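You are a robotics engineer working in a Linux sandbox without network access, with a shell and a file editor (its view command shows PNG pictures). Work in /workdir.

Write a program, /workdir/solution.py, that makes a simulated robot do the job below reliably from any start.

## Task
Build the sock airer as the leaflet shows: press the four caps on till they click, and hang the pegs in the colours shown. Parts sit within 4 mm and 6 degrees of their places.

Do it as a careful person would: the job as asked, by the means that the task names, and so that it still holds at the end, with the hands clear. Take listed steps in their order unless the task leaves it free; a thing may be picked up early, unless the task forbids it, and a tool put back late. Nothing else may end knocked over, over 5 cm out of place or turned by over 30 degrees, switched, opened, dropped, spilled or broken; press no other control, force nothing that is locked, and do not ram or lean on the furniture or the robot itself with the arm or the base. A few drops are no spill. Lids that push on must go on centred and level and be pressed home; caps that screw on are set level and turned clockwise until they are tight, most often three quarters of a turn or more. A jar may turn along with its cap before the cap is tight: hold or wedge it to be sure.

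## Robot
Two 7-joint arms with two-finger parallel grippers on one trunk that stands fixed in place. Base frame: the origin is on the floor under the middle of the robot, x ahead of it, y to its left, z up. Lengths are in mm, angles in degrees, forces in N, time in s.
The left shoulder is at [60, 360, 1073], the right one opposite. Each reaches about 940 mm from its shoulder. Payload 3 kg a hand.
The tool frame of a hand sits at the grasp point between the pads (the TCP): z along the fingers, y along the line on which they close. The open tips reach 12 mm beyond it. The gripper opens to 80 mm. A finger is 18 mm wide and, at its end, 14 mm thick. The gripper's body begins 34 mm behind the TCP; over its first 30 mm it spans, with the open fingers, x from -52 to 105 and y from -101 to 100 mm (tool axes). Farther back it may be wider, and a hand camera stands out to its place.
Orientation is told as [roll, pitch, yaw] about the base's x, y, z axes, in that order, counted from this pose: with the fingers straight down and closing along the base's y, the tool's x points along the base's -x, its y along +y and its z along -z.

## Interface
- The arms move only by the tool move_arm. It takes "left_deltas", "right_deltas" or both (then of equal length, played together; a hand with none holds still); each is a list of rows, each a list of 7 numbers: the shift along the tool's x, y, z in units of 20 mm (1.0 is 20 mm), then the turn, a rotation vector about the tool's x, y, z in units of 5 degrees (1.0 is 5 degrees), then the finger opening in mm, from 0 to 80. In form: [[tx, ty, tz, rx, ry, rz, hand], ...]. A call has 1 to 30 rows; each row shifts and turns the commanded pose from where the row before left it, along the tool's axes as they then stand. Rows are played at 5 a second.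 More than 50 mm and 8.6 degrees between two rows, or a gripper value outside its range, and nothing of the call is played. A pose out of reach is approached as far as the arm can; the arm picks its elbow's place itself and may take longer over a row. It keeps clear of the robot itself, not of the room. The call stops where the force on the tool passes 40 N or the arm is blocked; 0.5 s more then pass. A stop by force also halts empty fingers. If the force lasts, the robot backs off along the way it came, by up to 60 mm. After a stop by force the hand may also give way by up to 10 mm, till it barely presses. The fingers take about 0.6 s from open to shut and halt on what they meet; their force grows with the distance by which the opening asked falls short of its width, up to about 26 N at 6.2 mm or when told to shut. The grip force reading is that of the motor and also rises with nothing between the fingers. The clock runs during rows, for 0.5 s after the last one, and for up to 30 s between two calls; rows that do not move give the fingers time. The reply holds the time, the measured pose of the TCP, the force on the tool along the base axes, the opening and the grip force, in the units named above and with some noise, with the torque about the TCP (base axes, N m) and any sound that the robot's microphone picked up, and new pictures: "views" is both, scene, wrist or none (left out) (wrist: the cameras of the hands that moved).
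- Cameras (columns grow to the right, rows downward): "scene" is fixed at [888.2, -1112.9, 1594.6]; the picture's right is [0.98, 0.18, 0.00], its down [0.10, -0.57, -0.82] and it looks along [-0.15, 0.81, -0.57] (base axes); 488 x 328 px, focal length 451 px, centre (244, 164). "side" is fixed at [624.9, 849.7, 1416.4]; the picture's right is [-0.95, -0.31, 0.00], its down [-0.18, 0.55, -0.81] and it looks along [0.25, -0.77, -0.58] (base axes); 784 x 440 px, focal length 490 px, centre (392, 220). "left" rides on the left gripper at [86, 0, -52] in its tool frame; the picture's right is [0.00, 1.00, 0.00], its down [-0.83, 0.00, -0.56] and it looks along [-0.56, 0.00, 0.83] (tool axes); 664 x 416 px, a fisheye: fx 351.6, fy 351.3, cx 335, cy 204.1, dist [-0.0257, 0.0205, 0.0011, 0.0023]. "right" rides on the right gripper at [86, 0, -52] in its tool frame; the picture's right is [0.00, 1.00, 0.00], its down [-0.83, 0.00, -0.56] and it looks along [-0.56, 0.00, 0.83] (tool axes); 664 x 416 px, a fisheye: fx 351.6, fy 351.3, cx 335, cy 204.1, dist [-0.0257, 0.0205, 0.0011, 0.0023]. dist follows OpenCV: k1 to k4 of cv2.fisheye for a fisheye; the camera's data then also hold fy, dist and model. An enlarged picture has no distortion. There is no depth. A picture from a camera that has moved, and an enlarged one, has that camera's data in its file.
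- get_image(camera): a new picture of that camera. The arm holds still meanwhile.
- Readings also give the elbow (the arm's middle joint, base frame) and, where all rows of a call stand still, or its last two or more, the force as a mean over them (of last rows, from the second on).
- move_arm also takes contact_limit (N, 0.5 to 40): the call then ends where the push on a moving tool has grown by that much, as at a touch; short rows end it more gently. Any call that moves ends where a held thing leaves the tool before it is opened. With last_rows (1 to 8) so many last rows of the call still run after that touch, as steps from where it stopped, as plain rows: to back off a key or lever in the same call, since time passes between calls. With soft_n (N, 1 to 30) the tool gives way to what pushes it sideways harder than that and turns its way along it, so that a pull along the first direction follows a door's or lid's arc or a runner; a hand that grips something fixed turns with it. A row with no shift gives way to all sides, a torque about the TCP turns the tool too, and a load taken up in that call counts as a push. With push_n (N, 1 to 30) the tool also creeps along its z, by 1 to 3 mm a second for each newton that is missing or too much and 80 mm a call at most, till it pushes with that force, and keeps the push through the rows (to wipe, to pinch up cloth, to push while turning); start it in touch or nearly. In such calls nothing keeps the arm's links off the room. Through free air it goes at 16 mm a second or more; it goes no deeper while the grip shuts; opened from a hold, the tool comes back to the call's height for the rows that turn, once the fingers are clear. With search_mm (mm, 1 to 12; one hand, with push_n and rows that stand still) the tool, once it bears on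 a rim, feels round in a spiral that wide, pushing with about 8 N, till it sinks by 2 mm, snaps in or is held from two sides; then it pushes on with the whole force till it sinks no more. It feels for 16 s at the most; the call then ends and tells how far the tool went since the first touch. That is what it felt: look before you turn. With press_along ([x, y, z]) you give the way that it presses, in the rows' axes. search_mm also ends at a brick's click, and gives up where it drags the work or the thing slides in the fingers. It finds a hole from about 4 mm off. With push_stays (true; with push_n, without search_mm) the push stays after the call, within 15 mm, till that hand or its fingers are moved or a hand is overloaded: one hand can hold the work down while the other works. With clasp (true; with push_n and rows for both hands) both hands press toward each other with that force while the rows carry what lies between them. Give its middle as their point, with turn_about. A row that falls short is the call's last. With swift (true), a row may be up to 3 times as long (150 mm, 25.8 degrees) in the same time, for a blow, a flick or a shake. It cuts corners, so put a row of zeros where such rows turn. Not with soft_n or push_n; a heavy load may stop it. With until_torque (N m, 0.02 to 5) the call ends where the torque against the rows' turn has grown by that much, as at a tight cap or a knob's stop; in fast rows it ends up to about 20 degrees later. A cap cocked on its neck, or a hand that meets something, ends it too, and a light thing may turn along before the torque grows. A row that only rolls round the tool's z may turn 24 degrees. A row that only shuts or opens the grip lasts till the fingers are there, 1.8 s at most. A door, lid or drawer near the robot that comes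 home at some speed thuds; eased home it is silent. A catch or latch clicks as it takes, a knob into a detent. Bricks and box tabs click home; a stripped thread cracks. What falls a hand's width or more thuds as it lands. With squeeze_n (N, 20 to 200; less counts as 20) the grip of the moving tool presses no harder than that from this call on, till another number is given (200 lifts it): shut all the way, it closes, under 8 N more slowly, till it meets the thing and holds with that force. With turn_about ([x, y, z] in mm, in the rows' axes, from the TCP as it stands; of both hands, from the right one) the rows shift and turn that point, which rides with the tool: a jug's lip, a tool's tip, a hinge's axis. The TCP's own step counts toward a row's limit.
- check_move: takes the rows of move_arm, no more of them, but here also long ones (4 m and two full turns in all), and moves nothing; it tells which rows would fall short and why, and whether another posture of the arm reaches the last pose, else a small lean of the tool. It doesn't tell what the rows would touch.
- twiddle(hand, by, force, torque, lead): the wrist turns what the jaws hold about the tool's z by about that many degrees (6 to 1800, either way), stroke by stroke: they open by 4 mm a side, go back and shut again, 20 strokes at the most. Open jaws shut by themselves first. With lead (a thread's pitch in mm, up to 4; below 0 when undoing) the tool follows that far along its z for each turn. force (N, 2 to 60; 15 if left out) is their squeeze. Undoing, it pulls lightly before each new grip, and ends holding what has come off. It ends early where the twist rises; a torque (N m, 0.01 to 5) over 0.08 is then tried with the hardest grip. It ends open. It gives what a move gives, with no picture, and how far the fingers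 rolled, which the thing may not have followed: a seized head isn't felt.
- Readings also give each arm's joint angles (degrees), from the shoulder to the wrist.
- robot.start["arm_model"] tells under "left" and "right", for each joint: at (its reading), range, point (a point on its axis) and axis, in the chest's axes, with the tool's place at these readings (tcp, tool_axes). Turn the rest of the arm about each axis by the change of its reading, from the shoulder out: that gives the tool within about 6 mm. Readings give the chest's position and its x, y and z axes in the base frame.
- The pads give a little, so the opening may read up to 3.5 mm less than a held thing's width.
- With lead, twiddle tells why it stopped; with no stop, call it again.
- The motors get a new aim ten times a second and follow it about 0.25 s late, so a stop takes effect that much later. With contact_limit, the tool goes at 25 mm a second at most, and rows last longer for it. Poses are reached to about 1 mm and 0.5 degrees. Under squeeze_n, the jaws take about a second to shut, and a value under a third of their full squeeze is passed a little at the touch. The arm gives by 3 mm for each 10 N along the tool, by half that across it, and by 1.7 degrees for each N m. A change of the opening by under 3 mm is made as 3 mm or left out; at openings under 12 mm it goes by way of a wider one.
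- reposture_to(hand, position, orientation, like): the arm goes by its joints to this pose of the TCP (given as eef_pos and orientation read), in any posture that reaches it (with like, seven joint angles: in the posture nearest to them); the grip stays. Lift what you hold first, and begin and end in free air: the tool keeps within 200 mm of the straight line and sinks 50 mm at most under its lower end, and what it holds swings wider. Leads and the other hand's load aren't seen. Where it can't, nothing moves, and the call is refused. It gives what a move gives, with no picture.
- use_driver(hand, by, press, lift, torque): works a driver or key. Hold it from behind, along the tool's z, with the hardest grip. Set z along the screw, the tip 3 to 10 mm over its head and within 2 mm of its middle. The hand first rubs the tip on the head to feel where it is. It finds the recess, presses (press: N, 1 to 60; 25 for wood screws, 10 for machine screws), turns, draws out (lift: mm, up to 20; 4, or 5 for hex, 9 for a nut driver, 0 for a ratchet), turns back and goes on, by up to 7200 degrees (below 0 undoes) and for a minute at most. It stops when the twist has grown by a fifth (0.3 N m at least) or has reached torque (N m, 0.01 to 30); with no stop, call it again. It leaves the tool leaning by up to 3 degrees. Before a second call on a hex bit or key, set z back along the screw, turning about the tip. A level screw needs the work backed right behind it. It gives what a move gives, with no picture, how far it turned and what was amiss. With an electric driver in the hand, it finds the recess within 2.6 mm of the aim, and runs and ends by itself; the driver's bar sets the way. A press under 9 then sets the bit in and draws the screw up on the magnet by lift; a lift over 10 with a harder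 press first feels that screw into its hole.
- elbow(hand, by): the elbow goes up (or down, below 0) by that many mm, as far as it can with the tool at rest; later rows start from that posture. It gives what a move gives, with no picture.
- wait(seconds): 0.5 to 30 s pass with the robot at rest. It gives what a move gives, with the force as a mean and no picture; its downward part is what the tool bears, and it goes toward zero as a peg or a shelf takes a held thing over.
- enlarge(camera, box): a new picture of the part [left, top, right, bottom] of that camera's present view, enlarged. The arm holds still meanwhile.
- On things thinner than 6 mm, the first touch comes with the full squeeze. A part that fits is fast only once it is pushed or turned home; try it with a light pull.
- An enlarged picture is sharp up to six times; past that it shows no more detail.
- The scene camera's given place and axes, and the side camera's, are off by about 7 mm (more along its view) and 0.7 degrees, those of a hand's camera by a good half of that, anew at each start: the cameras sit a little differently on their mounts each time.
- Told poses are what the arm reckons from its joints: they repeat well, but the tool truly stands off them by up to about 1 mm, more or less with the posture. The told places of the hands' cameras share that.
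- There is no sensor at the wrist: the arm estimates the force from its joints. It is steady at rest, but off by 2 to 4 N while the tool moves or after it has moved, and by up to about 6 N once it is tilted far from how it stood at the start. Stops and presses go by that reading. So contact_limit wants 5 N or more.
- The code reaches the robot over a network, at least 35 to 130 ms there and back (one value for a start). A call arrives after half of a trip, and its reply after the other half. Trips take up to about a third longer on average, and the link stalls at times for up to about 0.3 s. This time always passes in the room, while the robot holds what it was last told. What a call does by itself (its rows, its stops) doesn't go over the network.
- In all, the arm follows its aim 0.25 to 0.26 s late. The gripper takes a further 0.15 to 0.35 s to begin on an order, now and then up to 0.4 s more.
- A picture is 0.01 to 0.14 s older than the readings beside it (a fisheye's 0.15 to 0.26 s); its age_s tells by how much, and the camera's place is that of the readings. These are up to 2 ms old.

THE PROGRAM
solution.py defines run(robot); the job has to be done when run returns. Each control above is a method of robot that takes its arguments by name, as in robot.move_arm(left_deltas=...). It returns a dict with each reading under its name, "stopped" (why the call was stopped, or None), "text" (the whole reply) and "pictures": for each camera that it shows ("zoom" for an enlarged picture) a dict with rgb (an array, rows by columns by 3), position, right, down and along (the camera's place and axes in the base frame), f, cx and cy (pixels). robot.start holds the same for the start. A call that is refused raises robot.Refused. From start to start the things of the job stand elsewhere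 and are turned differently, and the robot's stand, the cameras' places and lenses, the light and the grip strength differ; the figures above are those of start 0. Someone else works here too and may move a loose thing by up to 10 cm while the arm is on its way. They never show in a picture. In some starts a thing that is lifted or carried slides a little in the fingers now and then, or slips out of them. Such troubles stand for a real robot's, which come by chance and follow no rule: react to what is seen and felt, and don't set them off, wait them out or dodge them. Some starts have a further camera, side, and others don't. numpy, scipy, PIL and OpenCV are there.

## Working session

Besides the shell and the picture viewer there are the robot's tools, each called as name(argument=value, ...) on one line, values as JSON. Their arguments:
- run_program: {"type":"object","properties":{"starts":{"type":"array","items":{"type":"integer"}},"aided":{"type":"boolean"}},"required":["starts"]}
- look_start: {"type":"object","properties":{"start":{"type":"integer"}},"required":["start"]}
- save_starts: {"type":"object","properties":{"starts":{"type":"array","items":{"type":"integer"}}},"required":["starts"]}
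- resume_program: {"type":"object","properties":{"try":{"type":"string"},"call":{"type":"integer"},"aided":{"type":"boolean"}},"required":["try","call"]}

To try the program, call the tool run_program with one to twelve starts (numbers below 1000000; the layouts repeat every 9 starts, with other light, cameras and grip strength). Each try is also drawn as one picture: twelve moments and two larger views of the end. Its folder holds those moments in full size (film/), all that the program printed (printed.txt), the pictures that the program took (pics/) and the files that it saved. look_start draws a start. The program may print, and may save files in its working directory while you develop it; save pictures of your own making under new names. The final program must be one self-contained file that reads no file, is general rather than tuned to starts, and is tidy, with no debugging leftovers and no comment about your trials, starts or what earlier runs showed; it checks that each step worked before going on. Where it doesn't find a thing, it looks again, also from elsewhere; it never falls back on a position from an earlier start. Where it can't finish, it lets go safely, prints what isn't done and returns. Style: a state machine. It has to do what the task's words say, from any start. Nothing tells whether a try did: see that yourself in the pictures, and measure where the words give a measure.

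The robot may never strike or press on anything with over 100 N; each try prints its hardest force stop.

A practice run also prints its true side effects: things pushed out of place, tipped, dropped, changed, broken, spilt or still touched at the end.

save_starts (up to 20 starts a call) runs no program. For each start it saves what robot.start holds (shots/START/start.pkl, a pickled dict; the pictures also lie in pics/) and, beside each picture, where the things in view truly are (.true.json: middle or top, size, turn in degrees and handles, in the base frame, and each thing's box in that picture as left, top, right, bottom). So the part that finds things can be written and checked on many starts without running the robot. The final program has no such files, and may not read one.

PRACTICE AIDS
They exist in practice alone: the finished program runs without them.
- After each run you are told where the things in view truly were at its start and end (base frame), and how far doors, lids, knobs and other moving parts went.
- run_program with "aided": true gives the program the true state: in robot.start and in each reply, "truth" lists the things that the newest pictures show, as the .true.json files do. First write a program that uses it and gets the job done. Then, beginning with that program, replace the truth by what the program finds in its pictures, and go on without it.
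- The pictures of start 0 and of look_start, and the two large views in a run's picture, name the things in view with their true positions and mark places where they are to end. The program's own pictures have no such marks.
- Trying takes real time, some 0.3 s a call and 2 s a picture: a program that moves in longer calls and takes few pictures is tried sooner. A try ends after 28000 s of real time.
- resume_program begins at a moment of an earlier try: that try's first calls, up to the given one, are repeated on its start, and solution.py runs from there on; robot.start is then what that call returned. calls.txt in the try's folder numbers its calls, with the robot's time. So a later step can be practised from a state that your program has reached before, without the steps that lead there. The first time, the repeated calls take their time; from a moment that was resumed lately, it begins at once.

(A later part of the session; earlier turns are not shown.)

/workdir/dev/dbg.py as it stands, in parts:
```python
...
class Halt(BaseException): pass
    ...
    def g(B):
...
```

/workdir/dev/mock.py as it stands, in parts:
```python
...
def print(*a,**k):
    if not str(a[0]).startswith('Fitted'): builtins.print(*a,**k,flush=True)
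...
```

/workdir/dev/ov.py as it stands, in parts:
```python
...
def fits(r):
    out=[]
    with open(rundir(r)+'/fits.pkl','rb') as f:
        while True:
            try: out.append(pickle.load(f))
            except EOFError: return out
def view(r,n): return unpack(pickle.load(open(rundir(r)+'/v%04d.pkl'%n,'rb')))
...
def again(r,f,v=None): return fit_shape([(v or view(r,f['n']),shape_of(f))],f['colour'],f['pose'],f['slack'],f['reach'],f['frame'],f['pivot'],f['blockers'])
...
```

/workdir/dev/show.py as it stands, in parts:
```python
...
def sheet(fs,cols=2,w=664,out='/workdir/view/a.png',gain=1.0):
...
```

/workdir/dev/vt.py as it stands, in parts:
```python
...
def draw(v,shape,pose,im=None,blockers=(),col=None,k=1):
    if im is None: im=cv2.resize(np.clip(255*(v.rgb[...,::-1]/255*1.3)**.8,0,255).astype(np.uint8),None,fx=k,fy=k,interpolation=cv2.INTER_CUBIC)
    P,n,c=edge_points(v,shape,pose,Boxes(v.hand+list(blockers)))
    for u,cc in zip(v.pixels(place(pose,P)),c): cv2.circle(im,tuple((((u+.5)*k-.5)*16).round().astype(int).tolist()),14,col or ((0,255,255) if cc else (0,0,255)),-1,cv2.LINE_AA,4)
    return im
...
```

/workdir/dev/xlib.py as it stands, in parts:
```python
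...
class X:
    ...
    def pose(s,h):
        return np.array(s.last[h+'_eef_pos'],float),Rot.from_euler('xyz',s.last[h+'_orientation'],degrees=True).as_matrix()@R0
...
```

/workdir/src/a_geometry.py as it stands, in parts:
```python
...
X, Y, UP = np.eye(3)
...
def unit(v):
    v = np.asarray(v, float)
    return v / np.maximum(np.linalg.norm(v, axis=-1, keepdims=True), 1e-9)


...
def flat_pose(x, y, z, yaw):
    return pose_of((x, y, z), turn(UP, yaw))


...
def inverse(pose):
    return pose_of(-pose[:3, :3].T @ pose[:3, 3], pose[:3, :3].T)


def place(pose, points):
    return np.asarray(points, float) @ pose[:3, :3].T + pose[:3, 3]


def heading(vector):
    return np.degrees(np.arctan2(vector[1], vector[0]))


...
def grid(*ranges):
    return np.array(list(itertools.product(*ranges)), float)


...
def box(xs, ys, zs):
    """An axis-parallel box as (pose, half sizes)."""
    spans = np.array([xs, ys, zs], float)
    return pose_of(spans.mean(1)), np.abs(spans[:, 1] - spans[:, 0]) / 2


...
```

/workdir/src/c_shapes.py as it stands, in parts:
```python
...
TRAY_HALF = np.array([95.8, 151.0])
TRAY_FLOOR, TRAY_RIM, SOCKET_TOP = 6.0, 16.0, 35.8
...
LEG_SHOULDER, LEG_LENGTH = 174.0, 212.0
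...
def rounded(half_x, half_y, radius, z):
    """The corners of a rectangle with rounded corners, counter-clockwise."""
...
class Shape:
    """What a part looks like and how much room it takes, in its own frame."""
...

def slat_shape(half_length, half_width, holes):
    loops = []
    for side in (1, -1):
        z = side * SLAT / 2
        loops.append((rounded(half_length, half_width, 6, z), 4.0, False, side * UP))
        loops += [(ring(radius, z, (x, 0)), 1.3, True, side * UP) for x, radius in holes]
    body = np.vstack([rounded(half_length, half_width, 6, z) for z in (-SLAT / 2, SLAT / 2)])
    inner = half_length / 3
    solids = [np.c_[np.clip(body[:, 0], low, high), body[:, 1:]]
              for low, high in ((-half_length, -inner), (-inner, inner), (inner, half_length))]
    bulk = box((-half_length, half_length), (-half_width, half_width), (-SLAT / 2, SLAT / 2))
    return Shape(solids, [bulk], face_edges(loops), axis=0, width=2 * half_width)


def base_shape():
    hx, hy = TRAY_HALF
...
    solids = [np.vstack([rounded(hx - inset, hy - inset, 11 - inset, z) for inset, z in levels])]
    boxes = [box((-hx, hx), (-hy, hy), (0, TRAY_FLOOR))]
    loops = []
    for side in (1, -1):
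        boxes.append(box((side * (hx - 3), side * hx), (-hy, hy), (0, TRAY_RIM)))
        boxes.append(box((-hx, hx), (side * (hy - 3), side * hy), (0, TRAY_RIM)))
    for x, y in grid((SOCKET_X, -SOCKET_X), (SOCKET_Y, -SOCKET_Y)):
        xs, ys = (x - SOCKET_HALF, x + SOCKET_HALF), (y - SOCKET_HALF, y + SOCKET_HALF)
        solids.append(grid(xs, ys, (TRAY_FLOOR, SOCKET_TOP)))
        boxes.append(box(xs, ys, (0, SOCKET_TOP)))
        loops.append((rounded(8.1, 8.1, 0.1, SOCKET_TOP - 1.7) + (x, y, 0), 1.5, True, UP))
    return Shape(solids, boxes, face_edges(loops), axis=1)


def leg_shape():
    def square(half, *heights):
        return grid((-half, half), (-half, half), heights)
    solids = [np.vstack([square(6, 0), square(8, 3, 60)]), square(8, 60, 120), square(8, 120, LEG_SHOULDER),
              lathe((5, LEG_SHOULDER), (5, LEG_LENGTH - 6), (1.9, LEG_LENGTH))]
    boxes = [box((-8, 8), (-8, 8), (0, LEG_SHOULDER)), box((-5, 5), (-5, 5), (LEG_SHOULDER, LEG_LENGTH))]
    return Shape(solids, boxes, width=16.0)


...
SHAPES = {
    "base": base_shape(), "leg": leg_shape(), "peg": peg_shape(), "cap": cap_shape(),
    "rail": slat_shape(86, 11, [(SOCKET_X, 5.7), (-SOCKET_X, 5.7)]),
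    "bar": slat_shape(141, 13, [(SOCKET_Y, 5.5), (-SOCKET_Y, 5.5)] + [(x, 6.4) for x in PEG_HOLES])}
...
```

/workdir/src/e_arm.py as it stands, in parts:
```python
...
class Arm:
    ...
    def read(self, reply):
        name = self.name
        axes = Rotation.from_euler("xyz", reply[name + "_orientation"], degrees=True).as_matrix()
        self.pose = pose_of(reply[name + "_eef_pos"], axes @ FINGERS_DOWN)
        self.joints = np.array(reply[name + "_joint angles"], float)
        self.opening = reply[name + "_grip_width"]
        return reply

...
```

View /workdir/view/a.png

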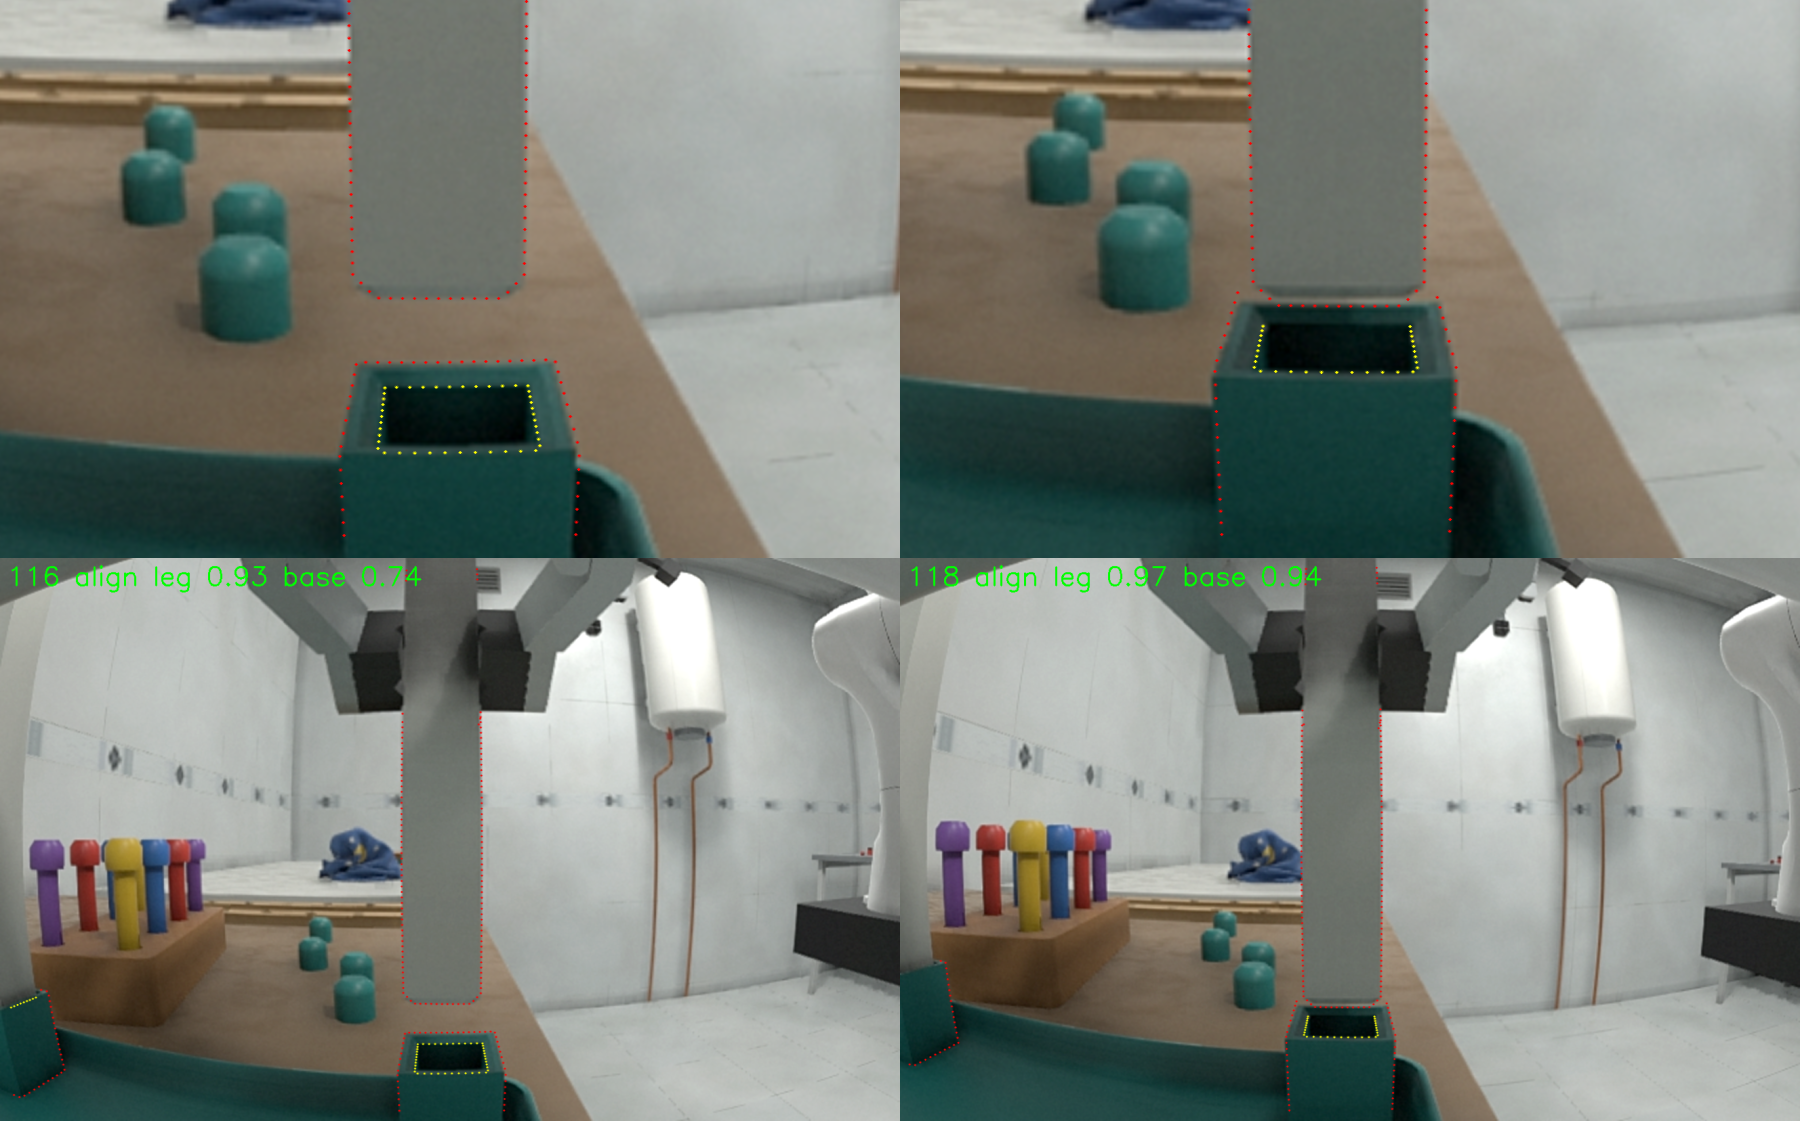

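```bash
cd /workdir; python3 - <<'E'
s=open('src/c_shapes.py').read()
a=s.index("def base_shape():"); b=s.index("def leg_shape():")
s=s[:a]+'''def socket_edges():
    """The edges round a socket's top, and those at the foot of the chamfer in its mouth."""
    rows = []
    for out in map(direction, (0, 90, 180, 270)):
        across = np.linspace(-0.9, 0.9, 14)[:, None] * np.cross(UP, out)
        rows.append(np.c_[SOCKET_HALF * (out + across) + SOCKET_TOP * UP, np.tile((*-UP, *out), (14, 1))])
        rows.append(np.c_[MOUTH_HALF * (out + across) + (SOCKET_TOP - 1.7) * UP,
                          np.tile((*-out, *unit(UP - out)), (14, 1))])
    return np.vstack(rows)


def base_shape():
    hx, hy = TRAY_HALF
    levels = ((3.5, 0.0), (2.6, 2.0), (0.0, TRAY_RIM - 1.2), (1.0, TRAY_RIM))
    tray = np.vstack([rounded(hx - inset, hy - inset, 11 - inset, z) for inset, z in levels])
    solids, creases = tiles(tray, 3, 5), []
    boxes = [box((-hx, hx), (-hy, hy), (0, TRAY_FLOOR))]
    for side in (1, -1):
        boxes.append(box((side * (hx - 3), side * hx), (-hy, hy), (0, TRAY_RIM)))
        boxes.append(box((-hx, hx), (side * (hy - 3), side * hy), (0, TRAY_RIM)))
    for x, y in grid((SOCKET_X, -SOCKET_X), (SOCKET_Y, -SOCKET_Y)):
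        xs, ys = (x - SOCKET_HALF, x + SOCKET_HALF), (y - SOCKET_HALF, y + SOCKET_HALF)
        solids.append(grid(xs, ys, (TRAY_FLOOR, SOCKET_TOP)))
        boxes.append(box(xs, ys, (0, SOCKET_TOP)))
        creases.append(socket_edges() + np.r_[x, y, np.zeros(7)])
    return Shape(solids, boxes, np.vstack(creases), axis=1)


'''+s[b:]
s=s.replace('''def slat_shape(''','''def tiles(corners, along_x, along_y):
    """Cuts a slab into pieces, which stay convex in a fisheye's picture."""
    xs, ys = (np.linspace(corners[:, k].min(), corners[:, k].max(), n + 1) for k, n in enumerate((along_x, along_y)))
    return [np.unique(np.clip(corners, (xs[i], ys[j], -1e3), (xs[i + 1], ys[j + 1], 1e3)), axis=0)
            for i in range(along_x) for j in range(along_y)]


def slat_shape(''')
s=s.replace('''    inner = half_length / 3
    solids = [np.c_[np.clip(body[:, 0], low, high), body[:, 1:]]
              for low, high in ((-half_length, -inner), (-inner, inner), (inner, half_length))]
''','').replace("return Shape(solids, [bulk], face_edges","return Shape(tiles(body, 5, 1), [bulk], face_edges")
s=s.replace("SOCKET_X, SOCKET_Y, SOCKET_HALF = 73.0, 128.0, 11.5","SOCKET_X, SOCKET_Y, SOCKET_HALF, MOUTH_HALF = 73.0, 128.0, 11.4, 8.3")
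open('src/c_shapes.py','w').write(s)
E
cd dev; cat > rf.py <<'E'
exec(open('/workdir/dev/ov.py').read().split("if __name__")[0])
import time
ims=[]
for r in ('010','011'):
  for f in fits(r):
    if f['kind']=='base' and f['fit'][2]:
        v=view(r,f['n']); t=time.time(); g=again(r,f,v); T=flat_pose(688.3,4,740,-1) if f['n']>55 else flat_pose(836,13,740,-7); c=place(inverse(f['pose']),f['pivot']) if f['pivot'] is not None else np.zeros(3)
        print(r,f['n'],'%.2f/%d'%(g.support,g.seen),place(g.pose,c)-place(T,c),'%.1f'%heading(g.pose[:3,0]),'was',place(f['fit'][0],c)-place(T,c),'%.2fs'%(time.time()-t))
        if (r,f['n']) in(('011',118),('010',60)): ims.append(draw(v,SHAPES['base'],g.pose,None,f['blockers'],k=3)[::-1,::-1][500:])
sheet(ims,1,1900)
E
python3 rf.py
```

```text
010 55 0.80/469 [0.99 0.61 0.01] -6.5 was [ 0.39 -0.11  0.  ] 0.13s
010 60 0.78/491 [0.65 1.5  0.  ] -0.5 was [-0.    1.18 -0.  ] 0.15s
010 82 0.92/59 [0.52 2.3  0.  ] -0.5 was [0.77 3.28 0.  ] 0.05s
010 84 0.94/66 [0.18 5.34 0.  ] 0.9 was [ 0.33 -0.1   0.  ] 0.06s
010 86 0.92/71 [0.11 5.66 0.  ] 1.0 was [ 0.16 -0.71  0.  ] 0.05s
011 116 0.75/164 [-0.23  0.33 -0.  ] -1.3 was [-0.41  0.22 -0.  ] 0.06s
011 118 0.70/141 [ 0.14 -2.   -0.  ] -0.1 was [-0.01 -2.34 -0.  ] 0.06s
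011 120 0.71/140 [-0.25 -2.18 -0.  ] 0.1 was [-0.23 -2.06 -0.  ] 0.06s
011 127 0.78/157 [-0.27  0.62 -0.  ] -1.1 was [-0.26  0.4  -0.  ] 0.06s
011 129 0.71/138 [ 0.03 -2.36 -0.  ] 0.1 was [-0.19 -2.32 -0.  ] 0.05s
011 131 0.74/139 [-0.1  -2.41 -0.  ] 0.1 was [-0.25 -2.3  -0.  ] 0.07s
011 136 0.68/160 [-0.37  0.08 -0.  ] -1.3 was [-0.35 -0.11 -0.  ] 0.11s
011 138 0.70/141 [-0.02 -1.65 -0.  ] -0.3 was [ 0.04 -2.06 -0.  ] 0.11s
```

View /workdir/view/a.png

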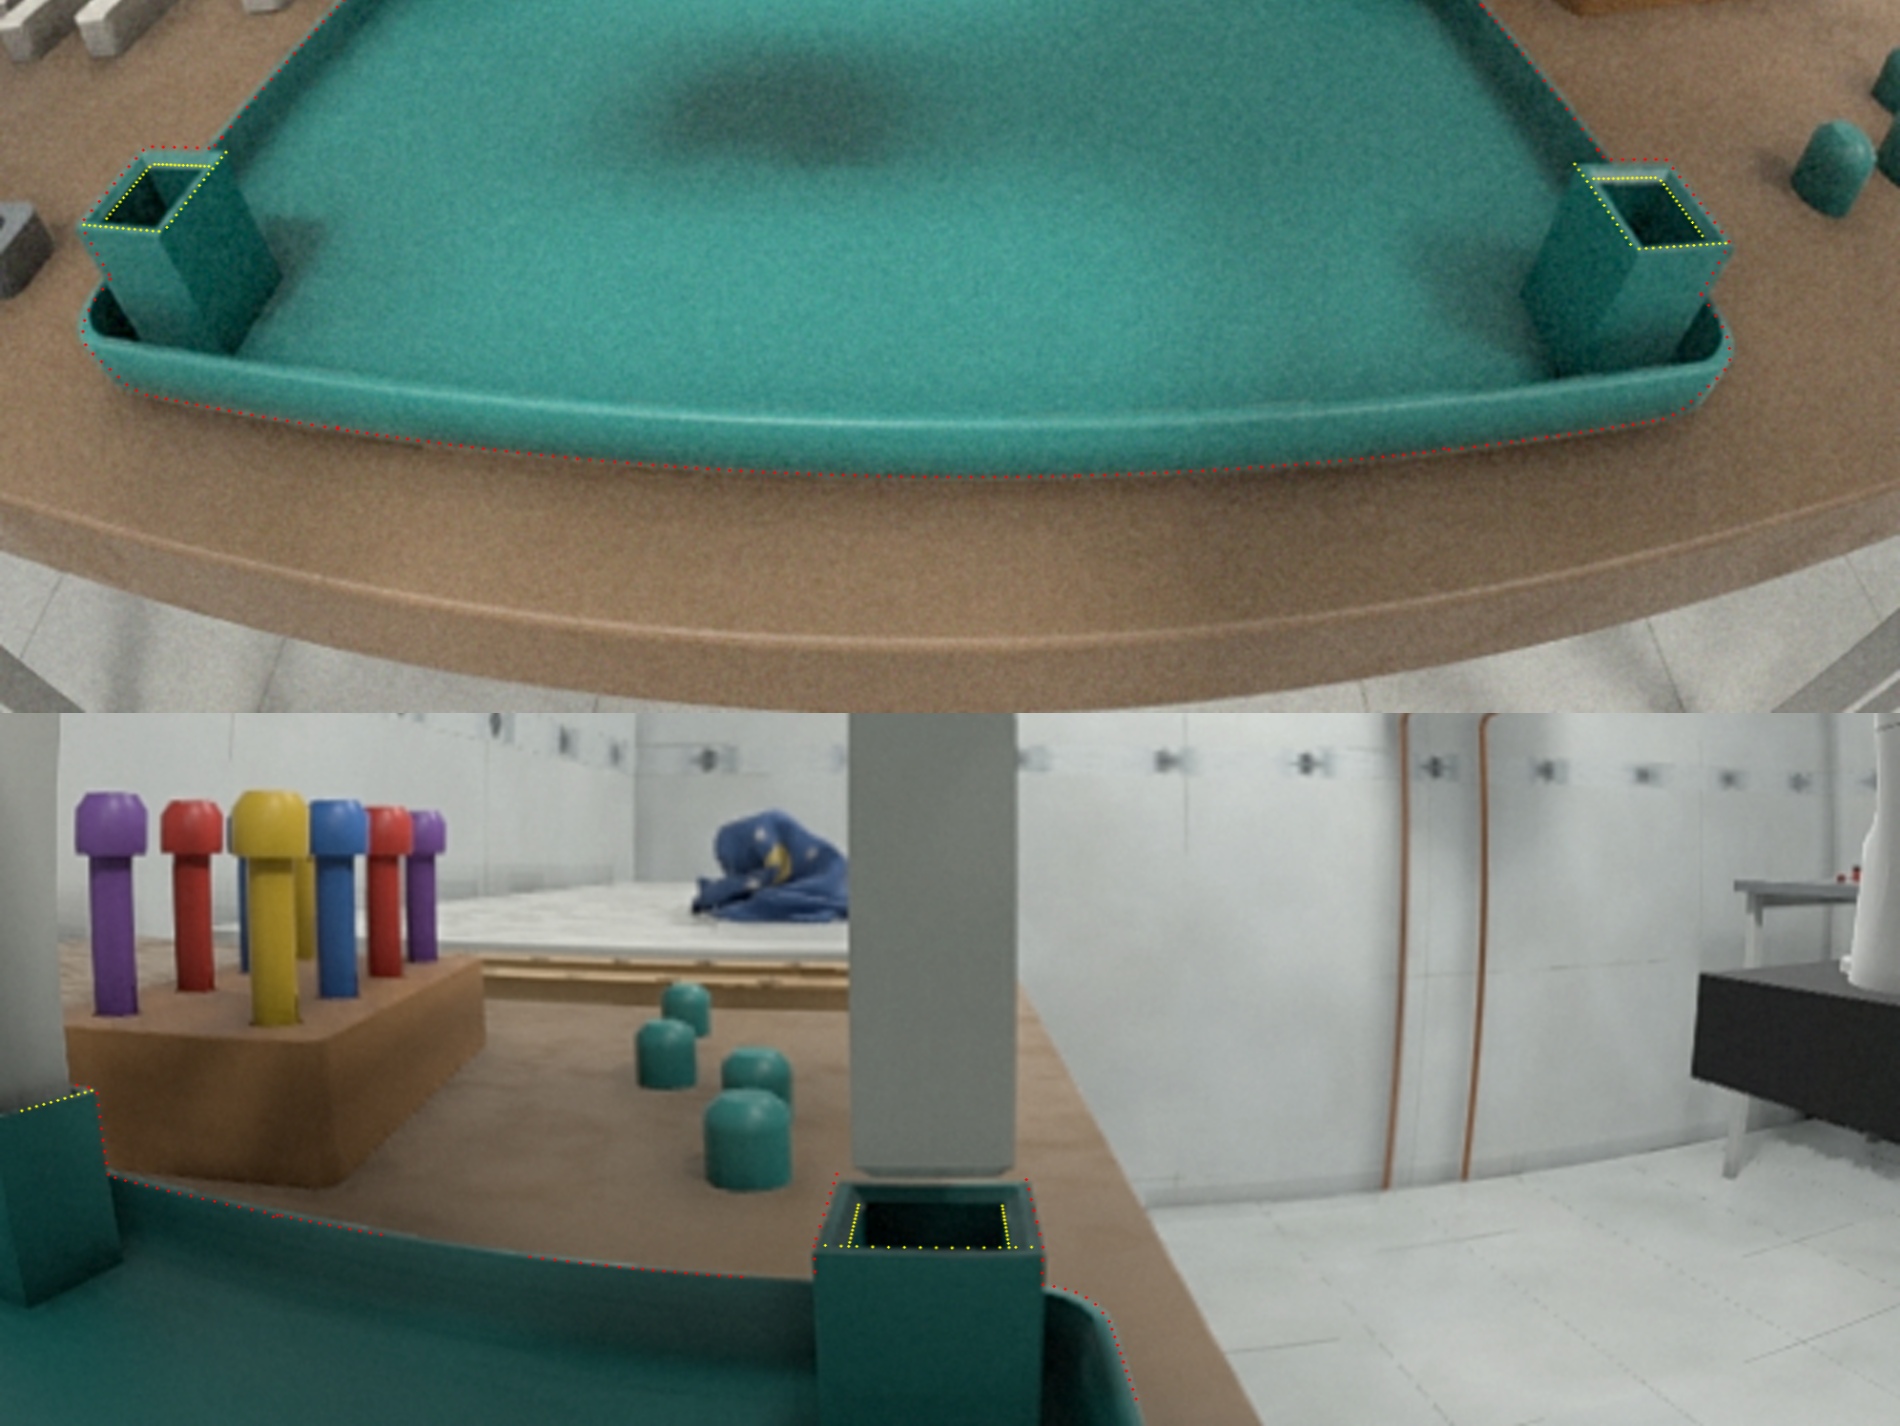

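```bash
cd /workdir; for r in 16.5 17.0; do sed -i "s/TRAY_FLOOR, TRAY_RIM, SOCKET_TOP = 6.0, [0-9.]*,/TRAY_FLOOR, TRAY_RIM, SOCKET_TOP = 6.0, $r,/" src/c_shapes.py; (cd dev; python3 rf.py | grep -v " 8[246] " | head -7 | cut -c1-50); done
```

```text
010 55 0.80/471 [ 0.96  0.71 -0.  ] -6.5 was [ 0.3
010 60 0.80/493 [ 0.59  1.53 -0.  ] -0.5 was [-0. 
011 116 0.79/163 [-0.21  0.27 -0.  ] -0.8 was [-0.
011 118 0.72/142 [ 0.02 -0.52 -0.01] -0.5 was [-0.
011 120 0.76/142 [-0.3  -0.72 -0.  ] -0.3 was [-0.
011 127 0.80/157 [-0.28  0.58 -0.  ] -0.8 was [-0.
011 129 0.68/141 [-0.24 -0.97 -0.  ] -0.3 was [-0.
010 55 0.80/469 [ 0.94  0.69 -0.  ] -6.5 was [ 0.3
010 60 0.73/490 [ 0.66  1.52 -0.  ] -0.5 was [-0. 
011 116 0.78/162 [-0.23  0.71 -0.  ] -0.7 was [-0.
011 118 0.69/140 [ 0.08  0.25 -0.  ] -0.2 was [-0.
011 120 0.77/145 [-0.34  0.28 -0.01] -0.4 was [-0.
011 127 0.81/154 [-0.31  0.88 -0.01] -0.9 was [-0.
011 129 0.72/138 [-0.32  0.3  -0.01] -0.6 was [-0.
```

```bash
cd /workdir; ls; ls src dev; wc -l src/*.py; cat src/a_geometry.py src/b_kinematics.py
```

```text
dev
pics
runs
shots
solution.py
src
start0
view
dev:
cal1.py
cal2.py
col.py
d1.py
dbg.py
dm.py
e1.py
e2.py
e3.py
e4.py
e5.py
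e6.py
e_b.npy
e_right0.npy
f1.py
f2.py
f3.py
kfit.py
lay.py
layouts.pkl
ld.py
lg.sh
m1.log
m1.py
m2.log
m2.py
m3.py
m4.py
mk.py
mklay.py
mklay2.py
mock.log
mock.py
mont.py
ov.py
p1.py
rf.py
s1.py
s2.py
show.py
tb.py
vt.py
xlib.py
z.py

src:
a_geometry.py
b_kinematics.py
c_shapes.py
d_vision.py
e_arm.py
f_finding.py
g_scene.py
h_planning.py
i_builder.py
  145 src/a_geometry.py
  123 src/b_kinematics.py
  206 src/c_shapes.py
  218 src/d_vision.py
  166 src/e_arm.py
  196 src/f_finding.py
  123 src/g_scene.py
  385 src/h_planning.py
  304 src/i_builder.py
 1866 total
"""Builds the sock airer that the leaflet shows.

The job runs as a state machine (class Builder).  Lengths are in mm, angles in
degrees, poses are 4 x 4 matrices in the robot's base frame.
"""
import itertools
from collections import Counter
from dataclasses import dataclass, field
from enum import Enum, auto

import cv2
import numpy as np
from scipy.spatial.transform import Rotation

# --------------------------------------------------------------------------
# Geometry
# --------------------------------------------------------------------------

X, Y, UP = np.eye(3)
FINGERS_DOWN = np.diag([-1.0, 1.0, -1.0])


class Trouble(Exception):
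    """A step did not work out; the state machine looks again and retries."""


def unit(v):
    v = np.asarray(v, float)
    return v / np.maximum(np.linalg.norm(v, axis=-1, keepdims=True), 1e-9)


def turn(axis, degrees):
    return Rotation.from_rotvec(np.radians(degrees) * np.asarray(axis, float)).as_matrix()


def pose_of(position=(0, 0, 0), axes=np.eye(3)):
    pose = np.eye(4)
    pose[:3, :3], pose[:3, 3] = axes, position
    return pose


def flat_pose(x, y, z, yaw):
    return pose_of((x, y, z), turn(UP, yaw))


def shifted(pose, by):
    pose = np.array(pose, float)
    pose[..., :3, 3] += by
    return pose


def raised(pose, by):
    return shifted(pose, by * UP)


def inverse(pose):
    return pose_of(-pose[:3, :3].T @ pose[:3, 3], pose[:3, :3].T)


def place(pose, points):
    return np.asarray(points, float) @ pose[:3, :3].T + pose[:3, 3]


def heading(vector):
    return np.degrees(np.arctan2(vector[1], vector[0]))


def direction(degrees):
    return turn(UP, degrees) @ X


def wrapped(degrees, period=360.0):
    return (degrees + period / 2) % period - period / 2


def angle_between(a, b):
    return np.degrees(np.arccos(np.clip(unit(a) @ unit(b), -1, 1)))


def apart(a, b):
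    """Distance and angle between two poses."""
    angle = Rotation.from_matrix(a[:3, :3].T @ b[:3, :3]).magnitude()
    return np.linalg.norm(a[:3, 3] - b[:3, 3]), np.degrees(angle)


def aligning(a, b):
    """The shortest rotation that takes direction a to direction b."""
    axis = np.cross(a, b)
    if np.linalg.norm(axis) < 1e-6:
        axis = np.cross(a, X if abs(unit(a)[0]) < 0.9 else Y)
    return turn(unit(axis), angle_between(a, b))


def hand_axes(yaw, lean=0.0):
    """Tool axes: straight down, turned by yaw, then leant so that the camera rises."""
    return turn(UP, yaw) @ turn(Y, lean) @ FINGERS_DOWN


def grid(*ranges):
    return np.array(list(itertools.product(*ranges)), float)


class Boxes:
    """A set of oriented boxes, for clearances and lines of sight."""
    FAR = 110.0

    def __init__(self, items):
        self.poses = np.array([pose for pose, _ in items]).reshape(-1, 4, 4)
        self.halves = np.array([half for _, half in items], float).reshape(-1, 3)
        self.spans = np.einsum("nab,nb->na", np.abs(self.poses[:, :3, :3]), self.halves)

    def distance(self, points):
        """Signed distance from each point to the nearest box, up to FAR."""
        points = np.asarray(points, np.float32)
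        flat = points.reshape(-1, 3)
        nearest = np.full(len(flat), self.FAR, np.float32)
        low, high = flat.min(0, initial=1e9) - self.FAR, flat.max(0, initial=-1e9) + self.FAR
        near = np.all((self.poses[:, :3, 3] + self.spans > low) & (self.poses[:, :3, 3] - self.spans < high), axis=1)
        for pose, half in zip(self.poses[near].astype(np.float32), self.halves[near].astype(np.float32)):
            a, b, c = (np.abs((flat - pose[:3, 3]) @ pose[:3, :3]) - half).T
            outside = np.sqrt(np.maximum(a, 0) ** 2 + np.maximum(b, 0) ** 2 + np.maximum(c, 0) ** 2)
            nearest = np.minimum(nearest, outside + np.minimum(np.maximum(np.maximum(a, b), c), 0))
        return nearest.reshape(points.shape[:-1])

    def hide(self, eye, points, margin=0.0):
        """Which points have a box between them and the eye."""
        hidden = np.zeros(len(points), bool)
        for pose, half in zip(self.poses, self.halves + margin):
            start = (eye - pose[:3, 3]) @ pose[:3, :3]
            ray = (points - eye) @ pose[:3, :3] + 1e-9
            a, b = (-half - start) / ray, (half - start) / ray
            enter, leave = np.minimum(a, b).max(1), np.maximum(a, b).min(1)
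            hidden |= (enter < leave) & (leave > 0) & (enter < 1 - 1.5 * margin / np.linalg.norm(ray, axis=1))
        return hidden


def box(xs, ys, zs):
    """An axis-parallel box as (pose, half sizes)."""
    spans = np.array([xs, ys, zs], float)
    return pose_of(spans.mean(1)), np.abs(spans[:, 1] - spans[:, 0]) / 2


def placed_boxes(pose, items):
    return [(pose @ local, half) for local, half in items]


# --------------------------------------------------------------------------
# The arm's kinematics and bulk
# --------------------------------------------------------------------------

TIP = 12.1            # how far the finger tips reach beyond the TCP
FINGER_HALF = 9.0     # half of a finger's width
REST_POSTURE = np.array([0.0, 30.0, 0.0, 120.0, 0.0, 40.0, 0.0])
ELBOW_BEND = 46.0     # least bend of the elbow; straighter, the arm sticks


def balls(points, radius):
    return np.c_[points, np.full(len(points), radius)]


def finger_balls(opening):
    tips = grid((-7, 0, 7), (2, 7, 12), (10.1, 4, -3))
    shanks = grid((-6, 6), (5, 16), (-14,)), grid((-6, 6), (8, 22), (-27,))
    one = np.vstack([balls(tips, 2), balls(shanks[0], 5), balls(shanks[1], 6)])
    one[:, 1] += opening / 2
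    return np.vstack([one, one * (1, -1, 1, 1)])


PALM_BALLS = np.vstack([
    balls(grid((-9, 9), np.linspace(-88, 88, 9), (-48,)), 14),
    balls(grid((0,), np.linspace(-72, 72, 5), (-78,)), 32),
    balls(grid((-38,), (-14, 14), (-58, -78, -98)), 15),
    [(92, 0, -62, 21), (70, 0, -82, 11), (50, 0, -96, 11)],
    balls(grid((0,), (0,), (-130, -170, -210, -245)), 52),
    balls(grid((0,), (-60, 60), (-122,)), 30)])


def hand_boxes(opening):
    """What the hand hides from its own camera, in the tool frame."""
    items = [box((-32, 32), (-102, 102), (-105, -38)), box((-18, 18), (-102, 102), (-40, -33))]
    for side in (1, -1):
        inner = opening / 2
        items.append(box((-9.5, 9.5), (side * inner, side * (inner + 14.5)), (-10, 9.5)))
        items.append(box((-11, 11), (side * (inner + 6), side * (inner + 28)), (-36, -6)))
    return items


class Kinematics:
    """Forward and inverse kinematics of one arm, for many poses at a time."""

    def __init__(self, model, chest, inward):
        self.at = np.array(model["at"], float)
        self.low, self.high = np.array(model["range"], float).T
        self.points = place(chest, model["point"])
        self.axes = unit(np.array(model["axis"]) @ chest[:3, :3].T)
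        axes = Rotation.from_matrix(np.array(model["tool_axes"]).T).as_matrix()
        self.tool = chest @ pose_of(model["tcp"], axes)
        self.shoulder = self.points[0]
        self.link_balls = self._link_balls(inward)

    def _link_balls(self, inward):
        """Balls round the forearm and wrist; the forearm's strut lies on the inner side."""
        wrist, back = self.points[5], unit(self.points[3] - self.points[5])
        along = self.axes[4] * np.sign(self.axes[4] @ back)
        strut = self.axes[5] * np.sign(self.axes[5] @ self.axes[3]) * inward
        spots = [(0, -5, 58), (0, 35, 58), (0, 75, 55), (55, 85, 42), (110, 80, 40), (165, 55, 52),
                 (215, 10, 62), (280, 0, 62), (345, 0, 62)]
        items = [(*(wrist + a * along + b * strut), r) for a, b, r in spots]
        return np.array(items + [(*(self.points[3] + b * strut), 68) for b in (-50, 50)])

    def links(self, joints):
        """The motion of each link from the model's posture: (7, n, 4, 4)."""
        motion, result = np.broadcast_to(np.eye(4), (len(joints), 4, 4)), []
        for point, axis, angle in zip(self.points, self.axes, np.radians(joints - self.at).T):
            cross = np.cross(np.eye(3), axis)
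            step = np.tile(np.eye(4), (len(joints), 1, 1))
            step[:, :3, :3] += (np.sin(angle)[:, None, None] * cross
                                + (1 - np.cos(angle))[:, None, None] * (cross @ cross))
            step[:, :3, 3] = point - step[:, :3, :3] @ point
            motion = motion @ step
            result.append(motion)
        return np.array(result)

    def _linearised(self, joints, poses):
        links = self.links(joints)
        tool = links[-1] @ self.tool
        axes = np.einsum("jnab,jb->nja", links[:, :, :3, :3], self.axes)
        points = np.einsum("jnab,jb->nja", links[:, :, :3, :3], self.points)
        points += links[:, :, :3, 3].transpose(1, 0, 2)
        jacobian = np.concatenate([np.cross(axes, tool[:, None, :3, 3] - points) / 400, axes], 2)
        turns = Rotation.from_matrix(poses[:, :3, :3] @ tool[:, :3, :3].transpose(0, 2, 1)).as_rotvec()
        return jacobian.transpose(0, 2, 1), np.c_[(poses[:, :3, 3] - tool[:, :3, 3]) / 400, turns]

    def first_guess(self, poses):
        joints = np.tile(self.at, (len(poses), 1))
        joints[:, :6] = (0, 35, 0, 95, 0, 50)
        offset = poses[:, :3, 3] - self.shoulder
        joints[:, 0] = np.degrees(np.arctan2(offset[:, 1], offset[:, 0])) * np.sign(self.axes[0][2])
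        links = self.links(joints)
        change = (links[-1] @ self.tool)[:, :3, :3].transpose(0, 2, 1) @ poses[:, :3, :3]
        roll = np.degrees(np.arctan2(change[:, 1, 0] - change[:, 0, 1], change[:, 0, 0] + change[:, 1, 1]))
        middle = (self.low[6] + self.high[6]) / 2
        roll *= np.sign(self.axes[6] @ self.tool[:3, 2])
        joints[:, 6] = middle + wrapped(joints[:, 6] + roll - middle)
        return joints

    def solve(self, poses, guess=None, rounds=30):
        """The postures that the arm would take at these poses, and their margins in degrees."""
        poses = np.asarray(poses)
        joints = self.first_guess(poses) if guess is None else np.array(guess, float)
        for _ in range(rounds):
            jacobian, error = self._linearised(joints, poses)
            pull = -0.4 * np.radians(joints - REST_POSTURE)
            rest = error - np.einsum("nab,nb->na", jacobian, pull)
            gram = jacobian @ jacobian.transpose(0, 2, 1) + 1e-4 * np.eye(6)
            step = pull + np.einsum("nab,na->nb", jacobian, np.linalg.solve(gram, rest[..., None])[..., 0])
            joints += np.degrees(step / np.maximum(1, np.abs(step).max(1, keepdims=True) / 0.35))
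            joints[:, 3] = np.maximum(joints[:, 3], ELBOW_BEND - 10)
        margins = np.minimum(joints - self.low, self.high - joints).min(1) - 8
        margins = np.minimum(margins, joints[:, 3] - ELBOW_BEND)
        missed = np.linalg.norm(self._linearised(joints, poses)[1], axis=1) > 0.02
        return joints, np.where(missed, -90.0, margins)

    def arm_balls(self, joints):
        """Centres of the forearm's balls in these postures: (n, balls, 3)."""
        forearm = self.links(joints)[4]
        return self.link_balls[:, :3] @ forearm[:, :3, :3].transpose(0, 2, 1) + forearm[:, None, :3, 3]
```

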